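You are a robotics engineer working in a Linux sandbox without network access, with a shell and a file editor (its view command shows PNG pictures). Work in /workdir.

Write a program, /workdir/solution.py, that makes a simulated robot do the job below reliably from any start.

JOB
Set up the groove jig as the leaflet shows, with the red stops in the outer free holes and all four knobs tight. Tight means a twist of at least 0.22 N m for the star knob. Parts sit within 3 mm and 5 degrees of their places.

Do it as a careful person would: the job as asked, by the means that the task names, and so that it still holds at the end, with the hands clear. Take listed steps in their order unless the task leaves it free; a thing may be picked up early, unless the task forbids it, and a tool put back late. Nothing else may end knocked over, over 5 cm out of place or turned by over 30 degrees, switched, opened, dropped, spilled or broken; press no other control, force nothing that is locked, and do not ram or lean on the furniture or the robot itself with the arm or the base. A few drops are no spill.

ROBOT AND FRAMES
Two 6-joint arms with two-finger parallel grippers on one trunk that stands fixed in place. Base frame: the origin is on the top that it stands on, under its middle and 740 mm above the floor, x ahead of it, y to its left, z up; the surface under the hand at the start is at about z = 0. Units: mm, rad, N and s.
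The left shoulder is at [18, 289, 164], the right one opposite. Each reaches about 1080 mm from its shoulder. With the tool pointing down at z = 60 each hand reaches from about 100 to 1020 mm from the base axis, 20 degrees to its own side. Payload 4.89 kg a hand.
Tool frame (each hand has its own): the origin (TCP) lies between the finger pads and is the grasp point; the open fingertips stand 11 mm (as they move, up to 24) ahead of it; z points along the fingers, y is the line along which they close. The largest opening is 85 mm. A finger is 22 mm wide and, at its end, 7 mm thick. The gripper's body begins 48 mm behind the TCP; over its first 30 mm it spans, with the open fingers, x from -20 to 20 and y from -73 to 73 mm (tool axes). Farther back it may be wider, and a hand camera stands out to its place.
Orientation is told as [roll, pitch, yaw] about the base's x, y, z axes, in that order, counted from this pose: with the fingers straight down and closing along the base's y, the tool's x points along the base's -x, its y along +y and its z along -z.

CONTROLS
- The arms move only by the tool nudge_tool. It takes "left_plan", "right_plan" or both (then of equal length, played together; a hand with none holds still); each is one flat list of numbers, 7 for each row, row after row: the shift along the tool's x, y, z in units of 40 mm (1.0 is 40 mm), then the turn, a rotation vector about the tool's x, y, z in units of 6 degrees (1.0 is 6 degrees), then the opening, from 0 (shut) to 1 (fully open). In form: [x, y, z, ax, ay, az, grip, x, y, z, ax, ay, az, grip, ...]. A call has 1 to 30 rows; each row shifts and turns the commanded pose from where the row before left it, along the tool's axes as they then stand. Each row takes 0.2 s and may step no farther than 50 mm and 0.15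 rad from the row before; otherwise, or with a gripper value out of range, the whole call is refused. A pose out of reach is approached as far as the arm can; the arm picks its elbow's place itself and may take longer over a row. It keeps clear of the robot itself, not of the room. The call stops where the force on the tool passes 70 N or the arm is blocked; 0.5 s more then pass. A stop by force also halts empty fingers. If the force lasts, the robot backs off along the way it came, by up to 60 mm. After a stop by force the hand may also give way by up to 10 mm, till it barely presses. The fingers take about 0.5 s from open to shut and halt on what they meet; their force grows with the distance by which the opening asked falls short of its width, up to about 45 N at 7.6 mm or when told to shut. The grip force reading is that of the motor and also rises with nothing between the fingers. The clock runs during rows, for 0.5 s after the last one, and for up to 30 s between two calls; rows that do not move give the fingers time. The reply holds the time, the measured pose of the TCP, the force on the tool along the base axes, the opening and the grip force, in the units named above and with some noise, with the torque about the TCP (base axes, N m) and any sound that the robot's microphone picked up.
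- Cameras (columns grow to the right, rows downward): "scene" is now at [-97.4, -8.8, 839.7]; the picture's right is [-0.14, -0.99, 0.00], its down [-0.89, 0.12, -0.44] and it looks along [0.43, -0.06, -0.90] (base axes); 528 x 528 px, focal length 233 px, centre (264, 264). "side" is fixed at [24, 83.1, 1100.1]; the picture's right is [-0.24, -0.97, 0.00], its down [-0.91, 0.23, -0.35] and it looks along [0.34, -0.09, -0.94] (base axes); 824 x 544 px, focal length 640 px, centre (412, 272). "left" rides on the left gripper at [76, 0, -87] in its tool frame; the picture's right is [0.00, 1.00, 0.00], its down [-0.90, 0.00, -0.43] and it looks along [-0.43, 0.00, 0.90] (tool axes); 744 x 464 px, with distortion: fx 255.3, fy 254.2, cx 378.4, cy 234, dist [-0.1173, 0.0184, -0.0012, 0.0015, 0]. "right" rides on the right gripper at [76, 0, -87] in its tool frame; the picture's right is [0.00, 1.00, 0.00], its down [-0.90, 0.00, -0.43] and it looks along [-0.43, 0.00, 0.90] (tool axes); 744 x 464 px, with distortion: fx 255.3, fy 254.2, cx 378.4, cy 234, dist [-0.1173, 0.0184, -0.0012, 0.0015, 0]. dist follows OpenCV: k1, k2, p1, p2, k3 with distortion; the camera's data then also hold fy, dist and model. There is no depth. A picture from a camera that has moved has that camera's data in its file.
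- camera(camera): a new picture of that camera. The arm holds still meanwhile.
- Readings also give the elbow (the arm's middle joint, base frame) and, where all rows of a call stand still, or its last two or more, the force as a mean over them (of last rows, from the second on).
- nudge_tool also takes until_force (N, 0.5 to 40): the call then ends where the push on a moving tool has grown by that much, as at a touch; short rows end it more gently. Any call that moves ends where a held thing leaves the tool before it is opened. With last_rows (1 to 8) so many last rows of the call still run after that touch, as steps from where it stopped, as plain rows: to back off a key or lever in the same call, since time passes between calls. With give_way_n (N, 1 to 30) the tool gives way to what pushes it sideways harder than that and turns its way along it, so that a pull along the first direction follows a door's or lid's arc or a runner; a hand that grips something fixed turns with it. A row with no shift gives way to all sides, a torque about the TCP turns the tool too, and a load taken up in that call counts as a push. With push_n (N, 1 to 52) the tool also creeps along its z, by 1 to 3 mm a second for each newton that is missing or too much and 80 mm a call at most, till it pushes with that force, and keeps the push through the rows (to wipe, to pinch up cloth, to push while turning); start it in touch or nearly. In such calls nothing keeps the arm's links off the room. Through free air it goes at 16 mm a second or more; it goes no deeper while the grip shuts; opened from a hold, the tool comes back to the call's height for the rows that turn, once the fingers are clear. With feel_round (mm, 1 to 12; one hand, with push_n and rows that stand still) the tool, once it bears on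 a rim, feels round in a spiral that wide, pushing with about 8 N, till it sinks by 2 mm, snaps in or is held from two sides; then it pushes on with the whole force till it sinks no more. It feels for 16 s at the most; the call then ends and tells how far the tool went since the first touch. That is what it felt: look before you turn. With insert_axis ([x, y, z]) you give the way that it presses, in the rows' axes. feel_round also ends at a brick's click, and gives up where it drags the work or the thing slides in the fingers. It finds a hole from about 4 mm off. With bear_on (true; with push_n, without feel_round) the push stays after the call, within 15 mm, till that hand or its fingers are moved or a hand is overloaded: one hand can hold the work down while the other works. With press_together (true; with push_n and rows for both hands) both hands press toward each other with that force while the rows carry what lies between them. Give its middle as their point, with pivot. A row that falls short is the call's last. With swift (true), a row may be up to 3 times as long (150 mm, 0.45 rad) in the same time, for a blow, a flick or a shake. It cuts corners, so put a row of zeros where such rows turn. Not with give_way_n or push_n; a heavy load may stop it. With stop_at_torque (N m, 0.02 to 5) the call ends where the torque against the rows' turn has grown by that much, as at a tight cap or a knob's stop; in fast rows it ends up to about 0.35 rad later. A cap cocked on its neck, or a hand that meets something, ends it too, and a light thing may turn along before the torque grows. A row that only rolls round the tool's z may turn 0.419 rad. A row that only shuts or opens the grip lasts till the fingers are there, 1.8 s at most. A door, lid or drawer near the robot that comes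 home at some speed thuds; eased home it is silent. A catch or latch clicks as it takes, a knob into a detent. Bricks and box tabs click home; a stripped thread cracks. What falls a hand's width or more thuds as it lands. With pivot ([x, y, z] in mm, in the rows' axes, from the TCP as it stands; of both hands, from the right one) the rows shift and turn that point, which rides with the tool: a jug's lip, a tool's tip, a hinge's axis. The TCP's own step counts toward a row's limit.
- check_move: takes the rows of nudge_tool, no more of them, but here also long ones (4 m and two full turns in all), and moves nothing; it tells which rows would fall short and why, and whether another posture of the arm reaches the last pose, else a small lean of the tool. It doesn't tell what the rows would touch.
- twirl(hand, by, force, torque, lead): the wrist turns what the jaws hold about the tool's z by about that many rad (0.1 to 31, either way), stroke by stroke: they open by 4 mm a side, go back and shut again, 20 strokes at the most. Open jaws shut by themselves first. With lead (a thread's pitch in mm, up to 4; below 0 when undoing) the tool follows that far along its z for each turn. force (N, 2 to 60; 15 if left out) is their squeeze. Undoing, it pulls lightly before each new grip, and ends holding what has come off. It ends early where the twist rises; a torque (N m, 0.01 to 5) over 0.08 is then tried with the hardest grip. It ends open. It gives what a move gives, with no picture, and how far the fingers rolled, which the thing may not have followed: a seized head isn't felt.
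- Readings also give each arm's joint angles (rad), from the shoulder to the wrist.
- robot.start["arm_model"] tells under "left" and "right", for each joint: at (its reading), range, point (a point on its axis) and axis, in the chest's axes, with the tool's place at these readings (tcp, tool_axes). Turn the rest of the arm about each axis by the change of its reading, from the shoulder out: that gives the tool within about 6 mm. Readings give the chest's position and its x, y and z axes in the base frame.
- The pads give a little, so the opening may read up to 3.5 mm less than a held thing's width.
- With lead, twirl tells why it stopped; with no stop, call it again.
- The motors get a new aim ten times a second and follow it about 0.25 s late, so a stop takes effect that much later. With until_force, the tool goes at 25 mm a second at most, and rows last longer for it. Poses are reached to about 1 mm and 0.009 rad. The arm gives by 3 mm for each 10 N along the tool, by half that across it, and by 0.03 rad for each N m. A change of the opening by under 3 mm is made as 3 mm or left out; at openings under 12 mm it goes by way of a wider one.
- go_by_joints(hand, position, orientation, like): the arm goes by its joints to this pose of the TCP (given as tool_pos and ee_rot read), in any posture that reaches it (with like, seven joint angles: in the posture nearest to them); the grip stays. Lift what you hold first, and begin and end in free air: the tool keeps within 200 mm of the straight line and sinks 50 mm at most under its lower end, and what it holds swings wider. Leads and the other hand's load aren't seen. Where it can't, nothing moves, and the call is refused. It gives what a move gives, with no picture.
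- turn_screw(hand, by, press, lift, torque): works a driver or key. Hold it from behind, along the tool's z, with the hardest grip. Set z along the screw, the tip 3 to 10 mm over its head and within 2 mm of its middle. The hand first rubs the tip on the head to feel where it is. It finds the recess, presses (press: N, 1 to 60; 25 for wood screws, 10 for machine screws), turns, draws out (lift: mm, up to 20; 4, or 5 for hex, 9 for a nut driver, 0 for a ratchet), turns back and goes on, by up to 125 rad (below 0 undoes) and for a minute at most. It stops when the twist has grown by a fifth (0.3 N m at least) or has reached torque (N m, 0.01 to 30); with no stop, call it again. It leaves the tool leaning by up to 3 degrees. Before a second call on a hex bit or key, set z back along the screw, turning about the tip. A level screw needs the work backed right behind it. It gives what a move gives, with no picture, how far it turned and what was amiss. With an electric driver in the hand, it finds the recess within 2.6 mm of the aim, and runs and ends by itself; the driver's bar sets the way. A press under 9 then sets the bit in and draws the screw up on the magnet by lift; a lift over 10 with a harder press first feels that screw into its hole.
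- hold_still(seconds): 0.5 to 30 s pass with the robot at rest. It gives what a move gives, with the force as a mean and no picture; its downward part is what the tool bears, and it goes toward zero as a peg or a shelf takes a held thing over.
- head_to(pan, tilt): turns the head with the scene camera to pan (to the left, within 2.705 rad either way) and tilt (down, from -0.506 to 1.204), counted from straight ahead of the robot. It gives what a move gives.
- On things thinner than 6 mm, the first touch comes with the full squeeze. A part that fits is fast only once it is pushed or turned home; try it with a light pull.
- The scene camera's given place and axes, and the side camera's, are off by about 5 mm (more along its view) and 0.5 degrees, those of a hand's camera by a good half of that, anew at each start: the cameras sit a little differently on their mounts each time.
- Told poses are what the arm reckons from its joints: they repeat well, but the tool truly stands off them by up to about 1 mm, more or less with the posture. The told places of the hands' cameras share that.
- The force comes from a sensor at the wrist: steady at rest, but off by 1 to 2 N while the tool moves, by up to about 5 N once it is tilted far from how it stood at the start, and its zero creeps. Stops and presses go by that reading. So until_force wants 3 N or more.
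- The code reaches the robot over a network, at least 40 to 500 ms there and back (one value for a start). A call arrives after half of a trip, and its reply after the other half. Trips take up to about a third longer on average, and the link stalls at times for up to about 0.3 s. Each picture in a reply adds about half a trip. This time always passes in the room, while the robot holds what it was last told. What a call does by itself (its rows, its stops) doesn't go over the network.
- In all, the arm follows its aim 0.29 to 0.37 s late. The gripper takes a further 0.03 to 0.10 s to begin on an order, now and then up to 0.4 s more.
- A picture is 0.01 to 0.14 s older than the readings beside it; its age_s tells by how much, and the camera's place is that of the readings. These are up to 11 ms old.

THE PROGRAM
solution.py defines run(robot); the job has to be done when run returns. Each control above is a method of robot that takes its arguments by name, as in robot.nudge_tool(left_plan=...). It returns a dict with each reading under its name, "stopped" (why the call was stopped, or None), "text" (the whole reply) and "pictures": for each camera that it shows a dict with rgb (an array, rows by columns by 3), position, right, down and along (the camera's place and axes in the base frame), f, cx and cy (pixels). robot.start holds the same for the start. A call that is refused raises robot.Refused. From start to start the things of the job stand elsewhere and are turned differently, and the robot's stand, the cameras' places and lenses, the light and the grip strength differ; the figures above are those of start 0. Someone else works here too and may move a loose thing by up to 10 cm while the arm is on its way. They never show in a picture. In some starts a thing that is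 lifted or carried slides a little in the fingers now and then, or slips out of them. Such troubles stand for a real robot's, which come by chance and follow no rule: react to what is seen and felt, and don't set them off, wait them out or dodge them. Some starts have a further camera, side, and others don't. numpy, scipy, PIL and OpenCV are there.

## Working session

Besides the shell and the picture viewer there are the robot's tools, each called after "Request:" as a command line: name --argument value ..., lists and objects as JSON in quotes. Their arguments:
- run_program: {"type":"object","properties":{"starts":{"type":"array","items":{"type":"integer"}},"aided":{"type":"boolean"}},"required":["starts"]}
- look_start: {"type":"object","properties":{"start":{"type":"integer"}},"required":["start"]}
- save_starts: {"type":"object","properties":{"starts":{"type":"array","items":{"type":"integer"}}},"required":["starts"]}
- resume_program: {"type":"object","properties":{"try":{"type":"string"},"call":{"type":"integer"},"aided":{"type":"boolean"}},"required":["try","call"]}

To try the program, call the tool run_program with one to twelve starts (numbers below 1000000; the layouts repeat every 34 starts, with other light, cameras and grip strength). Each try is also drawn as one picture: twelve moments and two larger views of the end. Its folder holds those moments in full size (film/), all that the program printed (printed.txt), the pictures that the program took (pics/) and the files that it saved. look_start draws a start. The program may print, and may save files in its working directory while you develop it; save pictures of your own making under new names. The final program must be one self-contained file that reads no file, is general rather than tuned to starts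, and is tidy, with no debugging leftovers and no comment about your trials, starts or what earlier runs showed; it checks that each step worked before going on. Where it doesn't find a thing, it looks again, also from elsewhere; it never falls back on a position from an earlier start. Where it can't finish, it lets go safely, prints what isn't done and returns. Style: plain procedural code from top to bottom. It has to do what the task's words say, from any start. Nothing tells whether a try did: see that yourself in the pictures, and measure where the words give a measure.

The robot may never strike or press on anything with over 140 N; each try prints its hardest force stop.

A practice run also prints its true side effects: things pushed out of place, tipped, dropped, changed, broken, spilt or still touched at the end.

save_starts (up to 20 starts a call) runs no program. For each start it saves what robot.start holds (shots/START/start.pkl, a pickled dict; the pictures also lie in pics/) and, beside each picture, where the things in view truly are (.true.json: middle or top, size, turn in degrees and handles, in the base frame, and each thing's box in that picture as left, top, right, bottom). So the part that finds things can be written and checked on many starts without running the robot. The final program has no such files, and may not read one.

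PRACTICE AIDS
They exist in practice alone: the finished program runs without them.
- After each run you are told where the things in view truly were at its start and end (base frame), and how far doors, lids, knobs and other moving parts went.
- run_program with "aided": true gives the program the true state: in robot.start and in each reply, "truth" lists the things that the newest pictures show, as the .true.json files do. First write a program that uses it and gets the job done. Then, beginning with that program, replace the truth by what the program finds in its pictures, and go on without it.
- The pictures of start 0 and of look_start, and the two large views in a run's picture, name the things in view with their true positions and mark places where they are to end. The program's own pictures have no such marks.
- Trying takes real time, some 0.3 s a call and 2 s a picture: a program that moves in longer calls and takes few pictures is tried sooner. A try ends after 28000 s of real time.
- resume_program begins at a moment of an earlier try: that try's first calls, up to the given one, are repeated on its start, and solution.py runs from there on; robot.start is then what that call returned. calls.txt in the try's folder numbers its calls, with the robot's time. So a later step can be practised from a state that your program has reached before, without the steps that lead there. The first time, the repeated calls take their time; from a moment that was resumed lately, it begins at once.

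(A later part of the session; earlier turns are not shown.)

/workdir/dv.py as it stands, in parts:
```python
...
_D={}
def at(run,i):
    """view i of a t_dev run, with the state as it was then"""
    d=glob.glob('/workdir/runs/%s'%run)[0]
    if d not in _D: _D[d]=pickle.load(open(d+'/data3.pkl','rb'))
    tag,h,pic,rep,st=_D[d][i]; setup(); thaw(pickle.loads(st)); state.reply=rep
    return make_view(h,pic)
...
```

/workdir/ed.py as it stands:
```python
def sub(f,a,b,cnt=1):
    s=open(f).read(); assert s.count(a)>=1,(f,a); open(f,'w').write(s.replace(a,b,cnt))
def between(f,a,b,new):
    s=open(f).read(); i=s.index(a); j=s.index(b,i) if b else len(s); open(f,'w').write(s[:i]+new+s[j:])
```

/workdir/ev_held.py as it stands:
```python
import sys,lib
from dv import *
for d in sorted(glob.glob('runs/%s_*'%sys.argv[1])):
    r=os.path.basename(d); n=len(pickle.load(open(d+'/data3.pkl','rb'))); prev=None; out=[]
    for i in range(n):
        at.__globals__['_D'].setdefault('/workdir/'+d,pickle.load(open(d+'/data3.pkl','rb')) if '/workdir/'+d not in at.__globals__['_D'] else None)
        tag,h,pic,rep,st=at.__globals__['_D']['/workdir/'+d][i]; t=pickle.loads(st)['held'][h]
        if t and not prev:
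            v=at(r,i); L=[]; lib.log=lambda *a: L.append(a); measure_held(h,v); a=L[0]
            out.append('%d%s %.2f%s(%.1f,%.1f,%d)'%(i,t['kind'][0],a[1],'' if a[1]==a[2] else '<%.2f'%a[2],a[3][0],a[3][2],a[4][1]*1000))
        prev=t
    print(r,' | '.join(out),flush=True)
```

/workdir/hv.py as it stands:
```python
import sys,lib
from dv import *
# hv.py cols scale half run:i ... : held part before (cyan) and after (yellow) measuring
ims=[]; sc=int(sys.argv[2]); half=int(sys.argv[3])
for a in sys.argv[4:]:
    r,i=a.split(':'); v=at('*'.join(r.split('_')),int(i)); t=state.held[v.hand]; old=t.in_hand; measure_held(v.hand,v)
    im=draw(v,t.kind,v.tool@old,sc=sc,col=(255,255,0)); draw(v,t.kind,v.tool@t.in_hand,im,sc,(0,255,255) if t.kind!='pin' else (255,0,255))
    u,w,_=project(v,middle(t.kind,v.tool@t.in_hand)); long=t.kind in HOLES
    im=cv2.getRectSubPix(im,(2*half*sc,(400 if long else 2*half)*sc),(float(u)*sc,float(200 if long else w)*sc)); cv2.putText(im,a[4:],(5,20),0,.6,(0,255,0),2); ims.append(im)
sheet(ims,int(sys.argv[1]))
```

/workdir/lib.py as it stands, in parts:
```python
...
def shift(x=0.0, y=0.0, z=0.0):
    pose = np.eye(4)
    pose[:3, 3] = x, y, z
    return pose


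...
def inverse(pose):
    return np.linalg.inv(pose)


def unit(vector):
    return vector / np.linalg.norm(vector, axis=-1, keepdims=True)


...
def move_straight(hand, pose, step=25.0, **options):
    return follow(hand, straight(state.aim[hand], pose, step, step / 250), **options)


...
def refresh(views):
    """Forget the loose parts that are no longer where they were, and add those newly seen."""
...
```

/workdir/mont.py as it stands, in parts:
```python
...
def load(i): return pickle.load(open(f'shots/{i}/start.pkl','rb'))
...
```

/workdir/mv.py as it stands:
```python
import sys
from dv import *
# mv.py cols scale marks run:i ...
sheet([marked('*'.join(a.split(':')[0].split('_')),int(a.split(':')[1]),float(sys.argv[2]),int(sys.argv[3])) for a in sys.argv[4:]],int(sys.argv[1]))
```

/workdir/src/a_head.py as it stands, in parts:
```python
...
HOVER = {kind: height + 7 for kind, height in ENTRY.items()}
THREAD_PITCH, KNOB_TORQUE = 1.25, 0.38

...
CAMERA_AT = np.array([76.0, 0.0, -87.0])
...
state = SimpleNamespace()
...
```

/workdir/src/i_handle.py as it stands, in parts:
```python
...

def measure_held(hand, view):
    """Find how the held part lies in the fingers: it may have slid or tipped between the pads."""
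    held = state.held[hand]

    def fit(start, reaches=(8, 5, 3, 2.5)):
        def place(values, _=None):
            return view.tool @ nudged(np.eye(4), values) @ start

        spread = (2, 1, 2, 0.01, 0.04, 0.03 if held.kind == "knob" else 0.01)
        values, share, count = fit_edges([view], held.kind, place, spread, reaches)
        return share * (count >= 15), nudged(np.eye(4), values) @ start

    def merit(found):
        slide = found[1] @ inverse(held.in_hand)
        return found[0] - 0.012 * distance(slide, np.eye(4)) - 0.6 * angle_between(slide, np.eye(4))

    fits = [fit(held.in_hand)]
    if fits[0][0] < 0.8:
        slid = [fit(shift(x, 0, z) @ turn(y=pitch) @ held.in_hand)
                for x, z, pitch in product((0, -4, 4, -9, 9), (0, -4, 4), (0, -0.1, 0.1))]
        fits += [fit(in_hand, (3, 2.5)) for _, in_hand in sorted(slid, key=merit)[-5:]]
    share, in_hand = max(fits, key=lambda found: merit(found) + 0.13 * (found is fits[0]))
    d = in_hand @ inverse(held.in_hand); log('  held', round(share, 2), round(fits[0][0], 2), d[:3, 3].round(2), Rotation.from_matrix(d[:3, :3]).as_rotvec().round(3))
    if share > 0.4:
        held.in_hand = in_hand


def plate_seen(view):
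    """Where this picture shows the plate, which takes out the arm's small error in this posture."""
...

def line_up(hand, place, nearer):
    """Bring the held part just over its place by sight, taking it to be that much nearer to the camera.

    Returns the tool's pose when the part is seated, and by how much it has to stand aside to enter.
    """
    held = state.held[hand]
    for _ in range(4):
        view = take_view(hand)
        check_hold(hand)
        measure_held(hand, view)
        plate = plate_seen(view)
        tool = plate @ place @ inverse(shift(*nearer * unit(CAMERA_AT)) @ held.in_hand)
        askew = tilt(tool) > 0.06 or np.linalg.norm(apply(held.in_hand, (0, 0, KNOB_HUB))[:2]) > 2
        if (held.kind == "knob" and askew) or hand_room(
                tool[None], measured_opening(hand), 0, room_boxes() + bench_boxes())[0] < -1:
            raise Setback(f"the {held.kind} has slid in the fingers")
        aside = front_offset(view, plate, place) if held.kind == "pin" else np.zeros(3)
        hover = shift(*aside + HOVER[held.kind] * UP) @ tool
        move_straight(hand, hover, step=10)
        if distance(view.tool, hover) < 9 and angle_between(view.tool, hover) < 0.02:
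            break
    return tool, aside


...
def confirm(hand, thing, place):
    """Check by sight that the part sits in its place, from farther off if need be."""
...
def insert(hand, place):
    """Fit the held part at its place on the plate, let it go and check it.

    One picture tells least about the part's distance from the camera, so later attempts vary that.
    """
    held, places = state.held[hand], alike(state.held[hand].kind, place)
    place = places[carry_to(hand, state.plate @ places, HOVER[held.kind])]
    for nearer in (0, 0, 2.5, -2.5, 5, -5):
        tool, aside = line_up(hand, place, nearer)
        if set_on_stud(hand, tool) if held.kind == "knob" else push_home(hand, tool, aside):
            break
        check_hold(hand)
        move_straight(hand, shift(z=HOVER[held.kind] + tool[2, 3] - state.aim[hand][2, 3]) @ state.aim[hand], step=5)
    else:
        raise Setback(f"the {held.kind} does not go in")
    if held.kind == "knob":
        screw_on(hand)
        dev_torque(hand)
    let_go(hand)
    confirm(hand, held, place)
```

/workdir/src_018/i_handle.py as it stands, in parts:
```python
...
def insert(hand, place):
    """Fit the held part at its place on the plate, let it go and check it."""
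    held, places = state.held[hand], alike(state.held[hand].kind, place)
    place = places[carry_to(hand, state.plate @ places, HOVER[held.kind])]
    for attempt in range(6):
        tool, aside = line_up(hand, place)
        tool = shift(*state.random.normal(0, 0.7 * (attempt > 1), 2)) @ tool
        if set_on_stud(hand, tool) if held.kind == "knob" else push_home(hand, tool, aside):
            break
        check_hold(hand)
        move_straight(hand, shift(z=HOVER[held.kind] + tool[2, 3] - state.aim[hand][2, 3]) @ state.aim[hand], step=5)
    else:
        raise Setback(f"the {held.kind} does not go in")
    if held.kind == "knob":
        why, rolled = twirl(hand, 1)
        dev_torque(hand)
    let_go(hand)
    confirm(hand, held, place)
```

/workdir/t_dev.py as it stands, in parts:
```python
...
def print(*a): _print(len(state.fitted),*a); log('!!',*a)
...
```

```bash
cd /workdir && python3 - <<'EOF'
from ed import *
f='src/i_handle.py'
sub(f,"if fits[0][0] < 0.8:","if fits[0][0] < (0.85 if doubt else 0.45):")
sub(f,"def measure_held(hand, view):","def measure_held(hand, view, doubt=False):")
sub(f,'''def line_up(hand, place, nearer):
    """Bring the held part just over its place by sight, taking it to be that much nearer to the camera.

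    Returns the tool's pose when the part is seated, and by how much it has to stand aside to enter.
    """
    held = state.held[hand]
''','''def line_up(hand, place, attempt):
    """Bring the held part just over its place by sight.

    One picture tells least about the part's distance from the camera, so later attempts vary that.
    Returns the tool's pose when the part is seated, and by how much it has to stand aside to enter.
    """
    held, nearer = state.held[hand], shift(*NEARER[attempt] * unit(CAMERA_AT))
''')
sub(f,"        measure_held(hand, view)\n        plate = plate_seen(view)","        measure_held(hand, view, doubt=attempt > 0)\n        plate = plate_seen(view)")
sub(f,"inverse(shift(*nearer * unit(CAMERA_AT)) @ held.in_hand)","inverse(nearer @ held.in_hand)")
sub(f,"move_straight(hand, hover, step=10)","move_straight(hand, hover, step=5, until_force=15)")
sub(f,'''    """Fit the held part at its place on the plate, let it go and check it.

    One picture tells least about the part's distance from the camera, so later attempts vary that.
    """''','''    """Fit the held part at its place on the plate, let it go and check it."""''')
sub(f,"for nearer in (0, 0, 2.5, -2.5, 5, -5):\n        tool, aside = line_up(hand, place, nearer)","for attempt in range(len(NEARER)):\n        tool, aside = line_up(hand, place, attempt)")
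sub('src/a_head.py',"THREAD_PITCH, KNOB_TORQUE","NEARER = (0, 0, 2.5, -2.5, 5, -5)\nTHREAD_PITCH, KNOB_TORQUE")
EOF
./mk.sh t_dev.py
grep -n "NO WAY\|Trying\|Stopped" runs/018_start117/log.txt | tail -4 | cut -c1-150; cat tr.py | head -20; ls runs/018_start104
```

```text
135:!! Trying again: the left hand found no way to the knob.
136:  NO WAY left [ 101. -278.   84.] False
137:!! Trying again: the left hand found no way to the knob.
138:!! Stopped: the knob could not be fitted. Not fitted: knob, knob, knob, stop, stop.
import json,glob
def things(i):
    out=[]
    for c in ['scene','side','left','right']:
        try: d=json.load(open(f'shots/{i}/pics/000_{c}.true.json'))
        except: continue
        for t in d['things']:
            if not any(t['name']==u['name'] and t['centre']==u['centre'] for u in out): out.append(t)
    return sorted(out,key=lambda t:t['name'])
if __name__=='__main__':
    for nm in ['end stop','index pin','star knob','jig batten','guide rail','drawer front','leaflet']:
        print(nm)
        for i in range(34):
            print(i,' | '.join('%d %d %d y%d t%s'%(*t['centre'],t['yaw'],t['tilt'])+(' '+str([int(v) for v in t['size']]) if (nm in('end stop',) and t['tilt']) or i==0 else '') for t in things(i) if t['name']==nm))
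    print(set(t['name'] for i in range(34) for t in things(i)))
calls.txt
cp_059.pkl
cp_080.pkl
cp_100.pkl
cp_122.pkl
cp_146.pkl
cp_168.pkl
cp_192.pkl
cp_212.pkl
cp_236.pkl
cp_261.pkl
cp_300.pkl
cp_343.pkl
cp_364.pkl
cp_425.pkl
data3.pkl
film
film.png
log.txt
pics
printed.txt
solution.py
```

Request:
run_program --starts '[151,157,149,162,167,168,164,158,150,143,139,140]'

```text
start 151: the program ran to its end; ended at 1596 s after 589 calls; force stops 0; side effects: none; picture: runs/020_start151/film.png
truly, at the start (base frame, mm): drawer front middle [374.0, 508.0, 9.0], turned 166.0 degrees; jig batten middle [491.0, -347.0, 10.0], turned -84.0 degrees; guide rail middle [299.0, 332.0, 5.0], turned 1.0 degrees; end stop middle [496.0, -186.0, 26.0], turned -90.0 degrees; index pin middle [436.0, -28.0, 27.0], turned -93.0 degrees; jig batten middle [307.0, -151.0, 10.0], turned -98.0 degrees; guide rail middle [336.0, 388.0, 5.0], turned 0.0 degrees; end stop middle [496.0, -236.0, 26.0], turned -90.0 degrees; index pin middle [237.0, -315.0, 29.0], turned 160.0 degrees; star knob middle [101.0, -278.0, 12.0], turned 12.0 degrees; star knob middle [316.0, -319.0, 12.0], turned 11.0 degrees; star knob middle [279.0, -487.0, 12.0], turned -16.0 degrees; star knob middle [397.0, -434.0, 12.0], turned -20.0 degrees; leaflet middle [583.0, 74.0, 133.0], turned -90.0 degrees
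truly, at the end (base frame, mm): drawer front middle [346.0, 75.0, 27.0], turned 90.0 degrees; jig batten middle [346.0, -76.0, 27.0], turned -90.0 degrees; guide rail middle [408.0, 75.0, 42.0], turned -90.0 degrees; end stop middle [346.0, -18.0, 50.0], turned -90.0 degrees; index pin middle [346.0, -43.0, 37.0], turned -99.0 degrees; jig batten middle [347.0, 224.0, 27.0], turned -90.0 degrees; guide rail middle [284.0, 75.0, 42.0], turned 90.0 degrees; end stop middle [346.0, 167.0, 50.0], turned -90.0 degrees; index pin middle [347.0, 192.0, 37.0], turned -164.0 degrees; star knob middle [284.0, -76.0, 59.0], turned -22.0 degrees; star knob middle [408.0, 224.0, 59.0], turned 38.0 degrees; star knob middle [284.0, 224.0, 59.0], turned -23.0 degrees; star knob middle [408.0, -76.0, 59.0], turned -22.0 degrees
5 Trying again: the left hand got no grip on the rail.
7 Trying again: the knob does not lie as it was thought to.
13 The jig is set up, with all four knobs tight.

start 157: the program ran to its end; ended at 1589 s after 750 calls; force stops 0; side effects: none; picture: runs/020_start157/film.png
truly, at the start (base frame, mm): drawer front middle [388.0, 529.0, 9.0], turned 5.0 degrees; jig batten middle [337.0, -187.0, 10.0], turned -82.0 degrees; guide rail middle [323.0, 252.0, 5.0], turned 5.0 degrees; end stop middle [546.0, -236.0, 26.0], turned -90.0 degrees; index pin middle [277.0, -484.0, 29.0], turned -3.0 degrees; jig batten middle [320.0, -258.0, 10.0], turned -86.0 degrees; guide rail middle [344.0, 374.0, 5.0], turned 4.0 degrees; end stop middle [546.0, -286.0, 26.0], turned -90.0 degrees; index pin middle [519.0, -482.0, 29.0], turned 43.0 degrees; star knob middle [430.0, -503.0, 12.0], turned 44.0 degrees; star knob middle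 [158.0, -369.0, 12.0], turned 99.0 degrees; star knob middle [386.0, -419.0, 12.0], turned -140.0 degrees; star knob middle [592.0, -442.0, 12.0], turned -22.0 degrees; leaflet middle [626.0, 58.0, 133.0], turned -89.0 degrees
truly, at the end (base frame, mm): drawer front middle [396.0, 24.0, 27.0], turned -90.0 degrees; jig batten middle [396.0, -126.0, 28.0], turned -90.0 degrees; guide rail middle [458.0, 23.0, 42.0], turned -90.0 degrees; end stop middle [546.0, -236.0, 26.0], turned -90.0 degrees; index pin middle [396.0, 141.0, 37.0], turned 78.0 degrees; jig batten middle [395.0, 173.0, 27.0], turned -90.0 degrees; guide rail middle [334.0, 23.0, 42.0], turned -90.0 degrees; end stop middle [546.0, -286.0, 26.0], turned -90.0 degrees; index pin middle [396.0, -93.0, 37.0], turned 112.0 degrees; star knob middle [396.0, -503.0, 15.0], turned -106.0 degrees; star knob middle [458.0, -126.0, 59.0], turned 127.0 degrees; star knob middle [458.0, 174.0, 59.0], turned -82.0 degrees; star knob middle [334.0, 174.0, 59.0], turned 35.0 degrees
2 Trying again: the front slipped out of the left hand.
2 Trying again: the front slipped out of the left hand.
8 Trying again: the knob slipped out of the right hand.
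8 Trying again: the knob does not lie as it was thought to.
10 Trying again: the knob does not lie as it was thought to.
10 Trying again: the knob does not lie as it was thought to.
10 Trying again: the knob does not lie as it was thought to.
10 Trying again: the knob does not lie as it was thought to.
10 Trying again: the knob does not lie as it was thought to.
10 Trying again: the knob does not lie as it was thought to.
10 Trying again: the knob does not lie as it was thought to.
10 Trying again: the knob does not lie as it was thought to.
10 Trying again: the knob does not lie as it was thought to.
10 Trying again: the knob does not lie as it was thought to.
10 Stopped: the knob could not be fitted. Not fitted: knob, stop, stop.

start 149: the program ran to its end; ended at 1735 s after 696 calls; force stops 0; side effects: none; picture: runs/020_start149/film.png
truly, at the start (base frame, mm): drawer front middle [525.0, 376.0, 9.0], turned 4.0 degrees; jig batten middle [295.0, -294.0, 10.0], turned -104.0 degrees; guide rail middle [347.0, 173.0, 5.0], turned -10.0 degrees; end stop middle [546.0, -336.0, 26.0], turned -90.0 degrees; index pin middle [384.0, -555.0, 29.0], turned -49.0 degrees; jig batten middle [282.0, -386.0, 10.0], turned -88.0 degrees; guide rail middle [438.0, 286.0, 5.0], turned 175.0 degrees; end stop middle [546.0, -386.0, 26.0], turned -90.0 degrees; index pin middle [387.0, -609.0, 29.0], turned -173.0 degrees; star knob middle [246.0, -571.0, 12.0], turned -47.0 degrees; star knob middle [432.0, -470.0, 12.0], turned -99.0 degrees; star knob middle [146.0, -488.0, 12.0], turned -23.0 degrees; star knob middle [440.0, -596.0, 12.0], turned 74.0 degrees; leaflet middle [633.0, -76.0, 133.0], turned -90.0 degrees
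truly, at the end (base frame, mm): drawer front middle [396.0, -76.0, 27.0], turned -90.0 degrees; jig batten middle [396.0, -226.0, 27.0], turned -90.0 degrees; guide rail middle [334.0, -76.0, 42.0], turned -90.0 degrees; end stop middle [396.0, -168.0, 50.0], turned -90.0 degrees; index pin middle [396.0, 41.0, 37.0], turned 34.0 degrees; jig batten middle [395.0, 75.0, 27.0], turned -90.0 degrees; guide rail middle [458.0, -75.0, 42.0], turned 90.0 degrees; end stop middle [397.0, 17.0, 50.0], turned -90.0 degrees; index pin middle [396.0, -193.0, 37.0], turned -95.0 degrees; star knob middle [458.0, -226.0, 59.0], turned 117.0 degrees; star knob middle [334.0, 74.0, 59.0], turned -149.0 degrees; star knob middle [334.0, -226.0, 59.0], turned 21.0 degrees; star knob middle [458.0, 74.0, 59.0], turned 122.0 degrees
10 Trying again: no way was found to take hold of a knob.
13 The jig is set up, with all four knobs tight.

start 162: the program ran to its end; ended at 4539 s after 3132 calls; force stops 0; side effects: none; picture: runs/020_start162/film.png
truly, at the start (base frame, mm): drawer front middle [270.0, 385.0, 9.0], turned -164.0 degrees; jig batten middle [243.0, -464.0, 10.0], turned -84.0 degrees; guide rail middle [311.0, 154.0, 5.0], turned 7.0 degrees; end stop middle [546.0, -336.0, 26.0], turned -90.0 degrees; index pin middle [389.0, -451.0, 29.0], turned -128.0 degrees; jig batten middle [313.0, -316.0, 10.0], turned -111.0 degrees; guide rail middle [381.0, 234.0, 5.0], turned 1.0 degrees; end stop middle [546.0, -386.0, 26.0], turned -90.0 degrees; index pin middle [407.0, -518.0, 29.0], turned 95.0 degrees; star knob middle [337.0, -576.0, 12.0], turned -142.0 degrees; star knob middle [125.0, -577.0, 12.0], turned -52.0 degrees;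 star knob middle [475.0, -511.0, 12.0], turned 124.0 degrees; star knob middle [517.0, -626.0, 12.0], turned 47.0 degrees; leaflet middle [623.0, -57.0, 133.0], turned -92.0 degrees
truly, at the end (base frame, mm): drawer front middle [396.0, -76.0, 27.0], turned 90.0 degrees; jig batten middle [397.0, -226.0, 28.0], turned -90.0 degrees; guide rail middle [458.0, -76.0, 42.0], turned -90.0 degrees; end stop middle [546.0, -336.0, 26.0], turned -90.0 degrees; index pin middle [396.0, -193.0, 37.0], turned -90.0 degrees; jig batten middle [396.0, 74.0, 27.0], turned -90.0 degrees; guide rail middle [334.0, -76.0, 42.0], turned -90.0 degrees; end stop middle [546.0, -386.0, 26.0], turned -90.0 degrees; index pin middle [396.0, 41.0, 37.0], turned 163.0 degrees; star knob middle [334.0, 74.0, 59.0], turned -54.0 degrees; star knob middle [50.0, -540.0, 12.0], turned -46.0 degrees; star knob middle [458.0, 74.0, 59.0], turned -173.0 degrees; star knob middle [458.0, -226.0, 59.0], turned 97.0 degrees
2 Trying again: the front slipped out of the left hand.
2 Trying again: the front slipped out of the left hand.
5 Trying again: the rail slipped out of the left hand.
9 Trying again: the right hand got no grip on the knob.
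9 Trying again: the knob does not lie as it was thought to.
10 Trying again: no way was found to take hold of a knob.
10 Trying again: no way was found to take hold of a knob.
10 Trying again: no way was found to take hold of a knob.
10 Trying again: no way was found to take hold of a knob.
10 Trying again: no way was found to take hold of a knob.
10 Trying again: no way was found to take hold of a knob.
10 Trying again: no way was found to take hold of a knob.
10 Trying again: no way was found to take hold of a knob.
10 Trying again: no way was found to take hold of a knob.
10 Trying again: no way was found to take hold of a knob.
10 Stopped: the knob could not be fitted. Not fitted: knob, stop, stop.

start 167: the program ran to its end; ended at 1493 s after 571 calls; force stops 0; side effects: none; picture: runs/020_start167/film.png
truly, at the start (base frame, mm): drawer front middle [409.0, 535.0, 9.0], turned 21.0 degrees; jig batten middle [136.0, -53.0, 10.0], turned 164.0 degrees; guide rail middle [304.0, 329.0, 5.0], turned 1.0 degrees; end stop middle [496.0, -186.0, 26.0], turned -90.0 degrees; index pin middle [366.0, -458.0, 29.0], turned -152.0 degrees; jig batten middle [256.0, -232.0, 10.0], turned -85.0 degrees; guide rail middle [336.0, 388.0, 5.0], turned 0.0 degrees; end stop middle [496.0, -236.0, 26.0], turned -90.0 degrees; index pin middle [315.0, -326.0, 29.0], turned 96.0 degrees; star knob middle [208.0, -384.0, 12.0], turned 18.0 degrees; star knob middle [363.0, -404.0, 12.0], turned 176.0 degrees; star knob middle [482.0, -442.0, 12.0], turned 17.0 degrees; star knob middle [109.0, -299.0, 12.0], turned -15.0 degrees; leaflet middle [577.0, 65.0, 133.0], turned -92.0 degrees
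truly, at the end (base frame, mm): drawer front middle [346.0, 74.0, 27.0], turned -90.0 degrees; jig batten middle [346.0, -75.0, 27.0], turned 90.0 degrees; guide rail middle [284.0, 75.0, 42.0], turned -90.0 degrees; end stop middle [346.0, -17.0, 50.0], turned -90.0 degrees; index pin middle [346.0, -43.0, 37.0], turned -66.0 degrees; jig batten middle [347.0, 225.0, 27.0], turned -90.0 degrees; guide rail middle [408.0, 74.0, 42.0], turned -90.0 degrees; end stop middle [346.0, 166.0, 50.0], turned -90.0 degrees; index pin middle [346.0, 191.0, 37.0], turned 173.0 degrees; star knob middle [284.0, 224.0, 59.0], turned 35.0 degrees; star knob middle [408.0, 224.0, 59.0], turned -152.0 degrees; star knob middle [284.0, -76.0, 59.0], turned -55.0 degrees; star knob middle [408.0, -76.0, 59.0], turned -53.0 degrees
9 Trying again: the knob does not lie as it was thought to.
10 Trying again: the knob does not lie as it was thought to.
13 The jig is set up, with all four knobs tight.

start 168: the program ran to its end; ended at 587 s after 366 calls; force stops 0; side effects: none; picture: runs/020_start168/film.png
truly, at the start (base frame, mm): drawer front middle [314.0, 374.0, 9.0], turned 31.0 degrees; jig batten middle [140.0, -174.0, 10.0], turned -80.0 degrees; guide rail middle [333.0, 167.0, 5.0], turned 0.0 degrees; end stop middle [546.0, -336.0, 26.0], turned -90.0 degrees; index pin middle [402.0, -503.0, 29.0], turned -26.0 degrees; jig batten middle [284.0, -277.0, 10.0], turned -101.0 degrees; guide rail middle [391.0, 230.0, 5.0], turned 2.0 degrees; end stop middle [546.0, -386.0, 26.0], turned -90.0 degrees; index pin middle [350.0, -596.0, 29.0], turned 13.0 degrees; star knob middle [308.0, -455.0, 12.0], turned -152.0 degrees; star knob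 middle [196.0, -397.0, 12.0], turned 32.0 degrees; star knob middle [432.0, -322.0, 12.0], turned -83.0 degrees; star knob middle [617.0, -572.0, 12.0], turned -80.0 degrees; leaflet middle [625.0, -53.0, 133.0], turned -88.0 degrees
truly, at the end (base frame, mm): drawer front middle [396.0, -76.0, 27.0], turned -90.0 degrees; jig batten middle [396.0, 74.0, 28.0], turned -90.0 degrees; guide rail middle [458.0, -76.0, 42.0], turned -90.0 degrees; end stop middle [546.0, -336.0, 26.0], turned -90.0 degrees; index pin middle [396.0, -193.0, 37.0], turned 26.0 degrees; jig batten middle [396.0, -226.0, 28.0], turned -90.0 degrees; guide rail middle [265.0, -37.0, 5.0], turned -91.0 degrees; end stop middle [546.0, -386.0, 26.0], turned -90.0 degrees; index pin middle [396.0, 41.0, 37.0], turned 118.0 degrees; star knob middle [308.0, -455.0, 12.0], turned -152.0 degrees; star knob middle [196.0, -397.0, 12.0], turned 32.0 degrees; star knob middle [432.0, -322.0, 12.0], turned -83.0 degrees; star knob middle [617.0, -572.0, 12.0], turned -80.0 degrees
5 Trying again: the left hand got no grip on the rail.
6 Trying again: the rail slipped out of the left hand.
6 Trying again: no way was found to take hold of a rail.
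6 Trying again: no way was found to take hold of a rail.
6 Trying again: no way was found to take hold of a rail.
6 Trying again: no way was found to take hold of a rail.
6 Trying again: no way was found to take hold of a rail.
6 Trying again: no way was found to take hold of a rail.
6 Trying again: no way was found to take hold of a rail.
6 Trying again: no way was found to take hold of a rail.
6 Trying again: no way was found to take hold of a rail.
6 Stopped: the rail could not be fitted. Not fitted: rail, knob, knob, knob, knob, stop, stop.

start 164: the program ran to its end; ended at 1619 s after 702 calls; force stops 0; side effects: none; picture: runs/020_start164/film.png
truly, at the start (base frame, mm): drawer front middle [416.0, 397.0, 9.0], turned 10.0 degrees; jig batten middle [126.0, -170.0, 10.0], turned 143.0 degrees; guide rail middle [275.0, 176.0, 5.0], turned 5.0 degrees; end stop middle [496.0, -286.0, 26.0], turned -90.0 degrees; index pin middle [439.0, -198.0, 27.0], turned 44.0 degrees; jig batten middle [260.0, -315.0, 10.0], turned -95.0 degrees; guide rail middle [264.0, 291.0, 5.0], turned 2.0 degrees; end stop middle [496.0, -336.0, 26.0], turned -90.0 degrees; star knob middle [302.0, -405.0, 12.0], turned -34.0 degrees; star knob middle [633.0, -416.0, 12.0], turned -120.0 degrees; star knob middle [216.0, -378.0, 12.0], turned -91.0 degrees; star knob middle [243.0, -572.0, 12.0], turned -30.0 degrees; leaflet middle [575.0, 15.0, 133.0], turned -89.0 degrees
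truly, at the end (base frame, mm): drawer front middle [346.0, -26.0, 27.0], turned -90.0 degrees; jig batten middle [346.0, 124.0, 27.0], turned 90.0 degrees; guide rail middle [284.0, -26.0, 42.0], turned -90.0 degrees; end stop middle [346.0, 66.0, 50.0], turned -90.0 degrees; index pin middle [346.0, 91.0, 37.0], turned -15.0 degrees; jig batten middle [347.0, -176.0, 27.0], turned -90.0 degrees; guide rail middle [408.0, -25.0, 42.0], turned -90.0 degrees; end stop middle [346.0, -118.0, 50.0], turned -90.0 degrees; index pin middle [346.0, -143.0, 37.0], turned 112.0 degrees; star knob middle [284.0, 124.0, 59.0], turned -26.0 degrees; star knob middle [408.0, 124.0, 59.0], turned -85.0 degrees; star knob middle [284.0, -176.0, 59.0], turned -58.0 degrees; star knob middle [408.0, -176.0, 59.0], turned 98.0 degrees
3 Trying again: the right hand got no grip on the pin.
4 Trying again: the right hand got no grip on the pin.
13 The jig is set up, with all four knobs tight.

start 158: the program did not end by itself; ended at 73 s after 53 calls; force stops 0; side effects: none; picture: runs/020_start158/film.png
truly, at the start (base frame, mm): drawer front middle [298.0, 453.0, 9.0], turned -9.0 degrees; jig batten middle [286.0, -219.0, 10.0], turned -94.0 degrees; guide rail middle [431.0, 272.0, 5.0], turned -180.0 degrees; end stop middle [427.0, -188.0, 9.0], turned 89.0 degrees; index pin middle [449.0, -209.0, 29.0], turned 7.0 degrees; jig batten middle [266.0, -311.0, 10.0], turned -85.0 degrees; guide rail middle [376.0, 347.0, 5.0], turned -2.0 degrees; end stop middle [546.0, -286.0, 26.0], turned -90.0 degrees; index pin middle [409.0, -308.0, 29.0], turned 36.0 degrees; star knob middle [384.0, -425.0, 12.0], turned -50.0 degrees; star knob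 middle [470.0, -450.0, 12.0], turned 134.0 degrees; star knob middle [233.0, -463.0, 12.0], turned 34.0 degrees; star knob middle [449.0, -516.0, 12.0], turned 134.0 degrees; leaflet middle [633.0, 24.0, 133.0], turned -90.0 degrees
truly, at the end (base frame, mm): drawer front middle [298.0, 453.0, 9.0], turned -9.0 degrees; jig batten middle [286.0, -219.0, 10.0], turned -94.0 degrees; guide rail middle [431.0, 272.0, 5.0], turned -180.0 degrees; end stop middle [427.0, -188.0, 9.0], turned 89.0 degrees; index pin middle [449.0, -209.0, 29.0], turned 7.0 degrees; jig batten middle [266.0, -311.0, 10.0], turned -85.0 degrees; guide rail middle [376.0, 347.0, 5.0], turned -2.0 degrees; end stop middle [546.0, -286.0, 26.0], turned -90.0 degrees; index pin middle [409.0, -308.0, 29.0], turned 36.0 degrees; star knob middle [384.0, -425.0, 12.0], turned -50.0 degrees; star knob middle [470.0, -450.0, 12.0], turned 134.0 degrees; star knob middle [233.0, -463.0, 12.0], turned 34.0 degrees; star knob middle [449.0, -516.0, 12.0], turned 134.0 degrees; leaflet middle [633.0, 24.0, 133.0], turned -90.0 degrees

start 150: the program ran to its end; ended at 1338 s after 489 calls; force stops 0; side effects: none; picture: runs/020_start150/film.png
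truly, at the start (base frame, mm): drawer front middle [516.0, 440.0, 9.0], turned -16.0 degrees; jig batten middle [147.0, -105.0, 10.0], turned 65.0 degrees; guide rail middle [382.0, 273.0, 5.0], turned 1.0 degrees; end stop middle [658.0, -363.0, 13.0], turned 158.0 degrees; index pin middle [272.0, -340.0, 29.0], turned -19.0 degrees; jig batten middle [202.0, -312.0, 10.0], turned 169.0 degrees; guide rail middle [386.0, 338.0, 5.0], turned 0.0 degrees; end stop middle [530.0, -399.0, 13.0], turned 94.0 degrees; index pin middle [492.0, -208.0, 29.0], turned -128.0 degrees; star knob middle [347.0, -371.0, 12.0], turned 131.0 degrees; star knob middle [446.0, -522.0, 12.0], turned -78.0 degrees; star knob middle [329.0, -521.0, 12.0], turned -29.0 degrees; star knob middle [573.0, -456.0, 12.0], turned 48.0 degrees; leaflet middle [627.0, 18.0, 133.0], turned -89.0 degrees
truly, at the end (base frame, mm): drawer front middle [396.0, 24.0, 27.0], turned -90.0 degrees; jig batten middle [396.0, 174.0, 27.0], turned -90.0 degrees; guide rail middle [458.0, 24.0, 42.0], turned -90.0 degrees; end stop middle [397.0, -68.0, 50.0], turned 90.0 degrees; index pin middle [396.0, -93.0, 37.0], turned 13.0 degrees; jig batten middle [397.0, -126.0, 27.0], turned 90.0 degrees; guide rail middle [334.0, 24.0, 42.0], turned -90.0 degrees; end stop middle [396.0, 116.0, 50.0], turned 90.0 degrees; index pin middle [396.0, 141.0, 37.0], turned -87.0 degrees; star knob middle [458.0, 174.0, 59.0], turned 158.0 degrees; star knob middle [458.0, -126.0, 59.0], turned -57.0 degrees; star knob middle [334.0, 174.0, 59.0], turned 35.0 degrees; star knob middle [334.0, -126.0, 59.0], turned 96.0 degrees
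13 The jig is set up, with all four knobs tight.

start 143: the program ran to its end; ended at 1333 s after 492 calls; force stops 0; side effects: none; picture: runs/020_start143/film.png
truly, at the start (base frame, mm): drawer front middle [272.0, 500.0, 9.0], turned -145.0 degrees; jig batten middle [234.0, -107.0, 10.0], turned -154.0 degrees; guide rail middle [301.0, 259.0, 5.0], turned 10.0 degrees; end stop middle [546.0, -236.0, 26.0], turned -90.0 degrees; index pin middle [313.0, -506.0, 29.0], turned -21.0 degrees; jig batten middle [328.0, -354.0, 10.0], turned -19.0 degrees; guide rail middle [386.0, 338.0, 5.0], turned 0.0 degrees; end stop middle [546.0, -286.0, 26.0], turned -90.0 degrees; index pin middle [417.0, -226.0, 29.0], turned 167.0 degrees; star knob middle [188.0, -332.0, 12.0], turned -126.0 degrees; star knob middle [420.0, -410.0, 12.0], turned 164.0 degrees; star knob middle [492.0, -520.0, 12.0], turned -78.0 degrees; star knob middle [649.0, -409.0, 12.0], turned 54.0 degrees; leaflet middle [628.0, 31.0, 133.0], turned -89.0 degrees
truly, at the end (base frame, mm): drawer front middle [396.0, 24.0, 27.0], turned 90.0 degrees; jig batten middle [397.0, 174.0, 27.0], turned 90.0 degrees; guide rail middle [335.0, 23.0, 42.0], turned -90.0 degrees; end stop middle [396.0, -68.0, 50.0], turned -90.0 degrees; index pin middle [396.0, -93.0, 37.0], turned 58.0 degrees; jig batten middle [396.0, -126.0, 27.0], turned -90.0 degrees; guide rail middle [458.0, 24.0, 42.0], turned -90.0 degrees; end stop middle [397.0, 116.0, 50.0], turned -90.0 degrees; index pin middle [396.0, 141.0, 37.0], turned -154.0 degrees; star knob middle [458.0, -126.0, 59.0], turned -142.0 degrees; star knob middle [458.0, 174.0, 59.0], turned -141.0 degrees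; star knob middle [334.0, -126.0, 59.0], turned -25.0 degrees; star knob middle [334.0, 174.0, 59.0], turned 95.0 degrees
13 The jig is set up, with all four knobs tight.

start 139: the program ran to its end; ended at 1590 s after 548 calls; force stops 0; side effects: none; picture: runs/020_start139/film.png
truly, at the start (base frame, mm): drawer front middle [413.0, 514.0, 9.0], turned -23.0 degrees; jig batten middle [148.0, 52.0, 10.0], turned 28.0 degrees; guide rail middle [293.0, 292.0, 5.0], turned 7.0 degrees; end stop middle [496.0, -186.0, 26.0], turned -90.0 degrees; index pin middle [362.0, -134.0, 29.0], turned -71.0 degrees; jig batten middle [123.0, -166.0, 10.0], turned -101.0 degrees; guide rail middle [331.0, 391.0, 5.0], turned 176.0 degrees; end stop middle [496.0, -236.0, 26.0], turned -90.0 degrees; index pin middle [634.0, -228.0, 29.0], turned -134.0 degrees; star knob middle [259.0, -267.0, 12.0], turned -36.0 degrees; star knob middle [532.0, -387.0, 12.0], turned 36.0 degrees; star knob middle [162.0, -284.0, 12.0], turned -60.0 degrees; star knob middle [517.0, -479.0, 12.0], turned -12.0 degrees; leaflet middle [580.0, 63.0, 133.0], turned -91.0 degrees
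truly, at the end (base frame, mm): drawer front middle [346.0, 75.0, 27.0], turned -90.0 degrees; jig batten middle [347.0, 224.0, 27.0], turned 90.0 degrees; guide rail middle [284.0, 74.0, 42.0], turned -90.0 degrees; end stop middle [346.0, -18.0, 50.0], turned -90.0 degrees; index pin middle [346.0, 192.0, 37.0], turned -44.0 degrees; jig batten middle [347.0, -76.0, 27.0], turned -90.0 degrees; guide rail middle [408.0, 73.0, 42.0], turned 90.0 degrees; end stop middle [346.0, 166.0, 50.0], turned -90.0 degrees; index pin middle [346.0, -43.0, 37.0], turned -105.0 degrees; star knob middle [408.0, 224.0, 59.0], turned -23.0 degrees; star knob middle [408.0, -76.0, 59.0], turned 9.0 degrees; star knob middle [284.0, 224.0, 59.0], turned -85.0 degrees; star knob middle [284.0, -76.0, 59.0], turned 8.0 degrees
5 Trying again: the rail slipped out of the left hand.
5 Trying again: the left hand got no grip on the rail.
13 The jig is set up, with all four knobs tight.

start 140: the program did not end by itself; ended at 88 s after 54 calls; force stops 0; side effects: none; picture: runs/020_start140/film.png
truly, at the start (base frame, mm): drawer front middle [278.0, 338.0, 9.0], turned -12.0 degrees; jig batten middle [321.0, -309.0, 10.0], turned 80.0 degrees; guide rail middle [332.0, 160.0, 5.0], turned 0.0 degrees; end stop middle [520.0, -235.0, 13.0], turned 179.0 degrees; index pin middle [343.0, -519.0, 29.0], turned -53.0 degrees; jig batten middle [275.0, -590.0, 10.0], turned 93.0 degrees; guide rail middle [412.0, 234.0, 5.0], turned -5.0 degrees; end stop middle [546.0, -386.0, 26.0], turned -90.0 degrees; index pin middle [412.0, -381.0, 29.0], turned -51.0 degrees; star knob middle [318.0, -455.0, 12.0], turned 50.0 degrees; star knob middle [385.0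, -453.0, 12.0], turned -60.0 degrees; star knob middle [688.0, -530.0, 12.0], turned -138.0 degrees; star knob middle [490.0, -618.0, 12.0], turned -1.0 degrees; leaflet middle [629.0, -76.0, 133.0], turned -90.0 degrees
truly, at the end (base frame, mm): drawer front middle [278.0, 338.0, 9.0], turned -12.0 degrees; jig batten middle [321.0, -309.0, 10.0], turned 80.0 degrees; guide rail middle [332.0, 160.0, 5.0], turned 0.0 degrees; end stop middle [520.0, -235.0, 13.0], turned 179.0 degrees; index pin middle [343.0, -519.0, 29.0], turned -53.0 degrees; jig batten middle [275.0, -590.0, 10.0], turned 93.0 degrees; guide rail middle [412.0, 234.0, 5.0], turned -5.0 degrees; end stop middle [546.0, -386.0, 26.0], turned -90.0 degrees; index pin middle [412.0, -381.0, 29.0], turned -51.0 degrees; star knob middle [318.0, -455.0, 12.0], turned 50.0 degrees; star knob middle [385.0, -453.0, 12.0], turned -60.0 degrees; star knob middle [688.0, -530.0, 12.0], turned -138.0 degrees; star knob middle [490.0, -618.0, 12.0], turned -1.0 degrees; leaflet middle [629.0, -76.0, 133.0], turned -90.0 degrees
```

```bash
cd /workdir; for s in 158 140; do ls runs/020_start$s; cat runs/020_start$s/printed.txt | tail -5; tail -3 runs/020_start$s/calls.txt | cut -c1-200; cat runs/020_start$s/log.txt | cut -c1-400; done; free -m
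```

```text
calls.txt
film
film.png
pics
printed.txt
solution.py
51 70.7 s check_move
52 72.8 s nudge_tool
53 73.0 s camera
calls.txt
film
film.png
pics
printed.txt
solution.py
52 85.4 s check_move
53 87.5 s nudge_tool
54 87.9 s camera
               total        used        free      shared  buff/cache   available
Mem:            3984         275        3788          13          89        3709
Swap:              0           0           0cat: runs/020_start158/log.txt: No such file or directory
cat: runs/020_start140/log.txt: No such file or directory
```

```bash
cd /workdir && sed -n '/^# .* knob/,$p' runs/020_start157/log.txt | grep -v "^  plate\|twirl" | cut -c1-170 | head -60
```

```text
# 296 knob t=434 real=533 [view 65] [view 66]
pick knob right [ 387. -420.    0.] 0.92 [-0.2  0.3 -0. ] 0.001 tilt 0.0 cost 0.0
  grasp 32.0 [0.  0.  0.6] [0.1, 0.8, -0.6] [view 67]
  held 0.83 0.83 [-0.12 -0.18  0.68] [ 0.    -0.003 -0.001]
  held 0.75 0.75 [0.   0.17 0.28] [-0.    -0.004 -0.002]
  stud stopped in row 11 (r [0.  0.9 6.8] [ 0.6   0.8  -0.1  -0.08  0.02  0.01]
  seated 0.75 74 [-0.14  0.17  0.06] [0.2 0.2]
# 328 knob t=642 real=685 [view 71] [view 72]
pick knob right [ 431. -505.    0.] 0.92 [-0.6  0.8 -0. ] 0.019 tilt 0.17 cost 0.15
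  grasp 32.0 [ 1.3 -0.  -0.1] [-0.3, 0.8, -0.4]
  STOP 342 stopped in row 6 (right hand): the held thing left the tool; the commanded pose is now the measured one
  NO WAY right [ 428. -449.   54.] stopped in row 6 (right hand): the held thing left the tool; the commanded pose is now the measured one
!! Trying again: the knob slipped out of the right hand. [view 73] [view 74]
pick knob right [ 593. -443.    0.] 0.86 [0. 0. 0.] 0.0 tilt 0.17 cost 0.12
!! Trying again: the knob does not lie as it was thought to. [view 75] [view 76]
pick knob right [ 672. -404.   -0.] 0.94 [-0.4  0.1  0. ] 0.001 tilt 0.0 cost 0.0
  grasp 32.4 [1.1 1.  0.7] [1.0, 0.2, 0.6] [view 77]
  held 0.82 0.82 [-0.09 -0.43  0.6 ] [ 0.001 -0.007 -0.001]
  held 0.77 0.77 [0.11 0.29 0.32] [-0.    -0.001  0.001]
  stud stopped in row 12 (r [0.  0.7 6.6] [ 1.6   6.4  -1.3  -0.41  0.15 -0.05]
  torque 32.4 0.003:-0.06 0.009:0.29 0.023:0.24 0.044:0.59 [view 79] [view 80]
  seated 0.81 78 [-0.03  0.14  0.03] [0.2 0.2]
# 389 knob t=892 real=893
SEARCH knob [view 81]
s(546,-287,30|1.00|0.95) s(546,-237,30|1.00|0.88) k(159,-370,12|1.00|1.00) [view 82] [view 83]
pick knob right [ 159. -370.    0.] 0.77 [-0.7  0.6  0. ] 0.006 tilt 0.7 cost 4.36
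  grasp 32.4 [0.7 0.4 0.1] [2.0, 0.5, 0.4] [view 84]
  held 0.73 0.73 [ 0.01  0.06 -0.75] [ 0.     0.003 -0.001]
  put down [ 320.7 -316.3   12.7] True [view 85] [view 86]
pick knob right [ 321. -316.    0.] 0.93 [-0.2 -0.5  0. ] 0.006 tilt 0.0 cost 0.0
  grasp 32.0 [ 0.6 -0.5  0.4] [1.3, 0.8, 0.8] [view 87]
  held 0.81 0.81 [-1.24 -0.17 -1.18] [ 0.    -0.006  0.002]
  held 0.72 0.72 [-0.02  0.04  0.06] [-0.     0.001  0.002]
  stud stopped in row 12 (r [0.5 0.9 6. ] [ 1.1   5.8   0.1  -0.25  0.09 -0.01]
  seated 0.82 83 [-0.12  0.33 -0.27] [0.4 0.4]
# 516 knob t=1142 real=1080
SEARCH knob [view 91] [view 92] [view 93] [view 94] [view 95]
s(546,-287,30|1.00|0.95) s(546,-237,30|1.00|0.88) k(399,-497,32|0.99|0.56) [view 96] [view 97]
pick knob right [ 398. -497.   20.] 0.56 [0. 0. 0.] 0.0 tilt 0.24 cost 0.41
!! Trying again: the knob does not lie as it was thought to. [view 98] [view 99]
pick knob right [ 394. -503.   -4.] 0.63 [0. 0. 0.] 0.0 tilt 0.07 cost 1.84
!! Trying again: the knob does not lie as it was thought to.
SEARCH knob [view 100]
s(546,-287,30|1.00|0.95) s(546,-237,30|1.00|0.88) k(396,-503,12|1.00|0.60) [view 101] [view 102]
pick knob right [ 396. -503.   -0.] 0.6 [0. 0. 0.] 0.0 tilt 0.17 cost 0.16
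!! Trying again: the knob does not lie as it was thought to.
SEARCH knob [view 103] [view 104] [view 105] [view 106] [view 107] [view 108] [view 109] [view 110] [view 111] [view 112] [view 113] [view 114] [view 115] [view 116] [vie
s(546,-287,30|1.00|0.95) s(546,-237,30|1.00|0.88) k(380,-489,30|-0.25|0.62)
SEARCH knob [view 125]
s(546,-287,30|1.00|0.95) s(546,-237,30|1.00|0.88) k(396,-502,12|1.00|0.60) [view 126] [view 127]
pick knob right [ 396. -502.   -0.] 0.6 [0. 0. 0.] 0.0 tilt 0.17 cost 0.12
!! Trying again: the knob does not lie as it was thought to.
SEARCH knob [view 128]
s(546,-287,30|1.00|0.95) s(546,-237,30|1.00|0.88) k(402,-506,12|-1.00|0.56) [view 129] [view 130]
pick knob right [ 402. -506.   24.] 0.56 [0. 0. 0.] 0.0 tilt 0.17 cost 4.08
!! Trying again: the knob does not lie as it was thought to.
SEARCH knob [view 131]
s(546,-287,30|1.00|0.95) s(546,-237,30|1.00|0.88) k(402,-505,12|-1.00|0.60) [view 132] [view 133]
pick knob right [ 402. -505.   24.] 0.6 [0. 0. 0.] 0.0 tilt 0.17 cost 4.08
!! Trying again: the knob does not lie as it was thought to.
```

```bash
cd /workdir && dmesg 2>/dev/null | tail -3; cat /sys/fs/cgroup/memory.events 2>/dev/null; cat > mem.py <<'EOF'
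import resource,lib
R=lambda s: print(s,resource.getrusage(resource.RUSAGE_SELF).ru_maxrss//1024)
R('import')
from dv import *
import dv
R('grasps'); d=glob.glob('/workdir/runs/020*150')[0]; dv._D[d]=pickle.load(open(d+'/data3.pkl','rb'))[:19]; R('data')
V=[at('020*150',i) for i in (0,6,7,13,14,15,16)]; R('views')
v=at('020*150',16); state.loose=[]; refresh(V); R('refresh')
print(len(state.loose))
EOF
python3 mem.py; python3 mv.py 3 0.85 1 020_157:95 020_157:96 020_157:97 020_157:100 020_157:101 020_157:102 && echo ok
```

```text
import 90
grasps 95
data 196
views 408
refresh 416
13
ok
```

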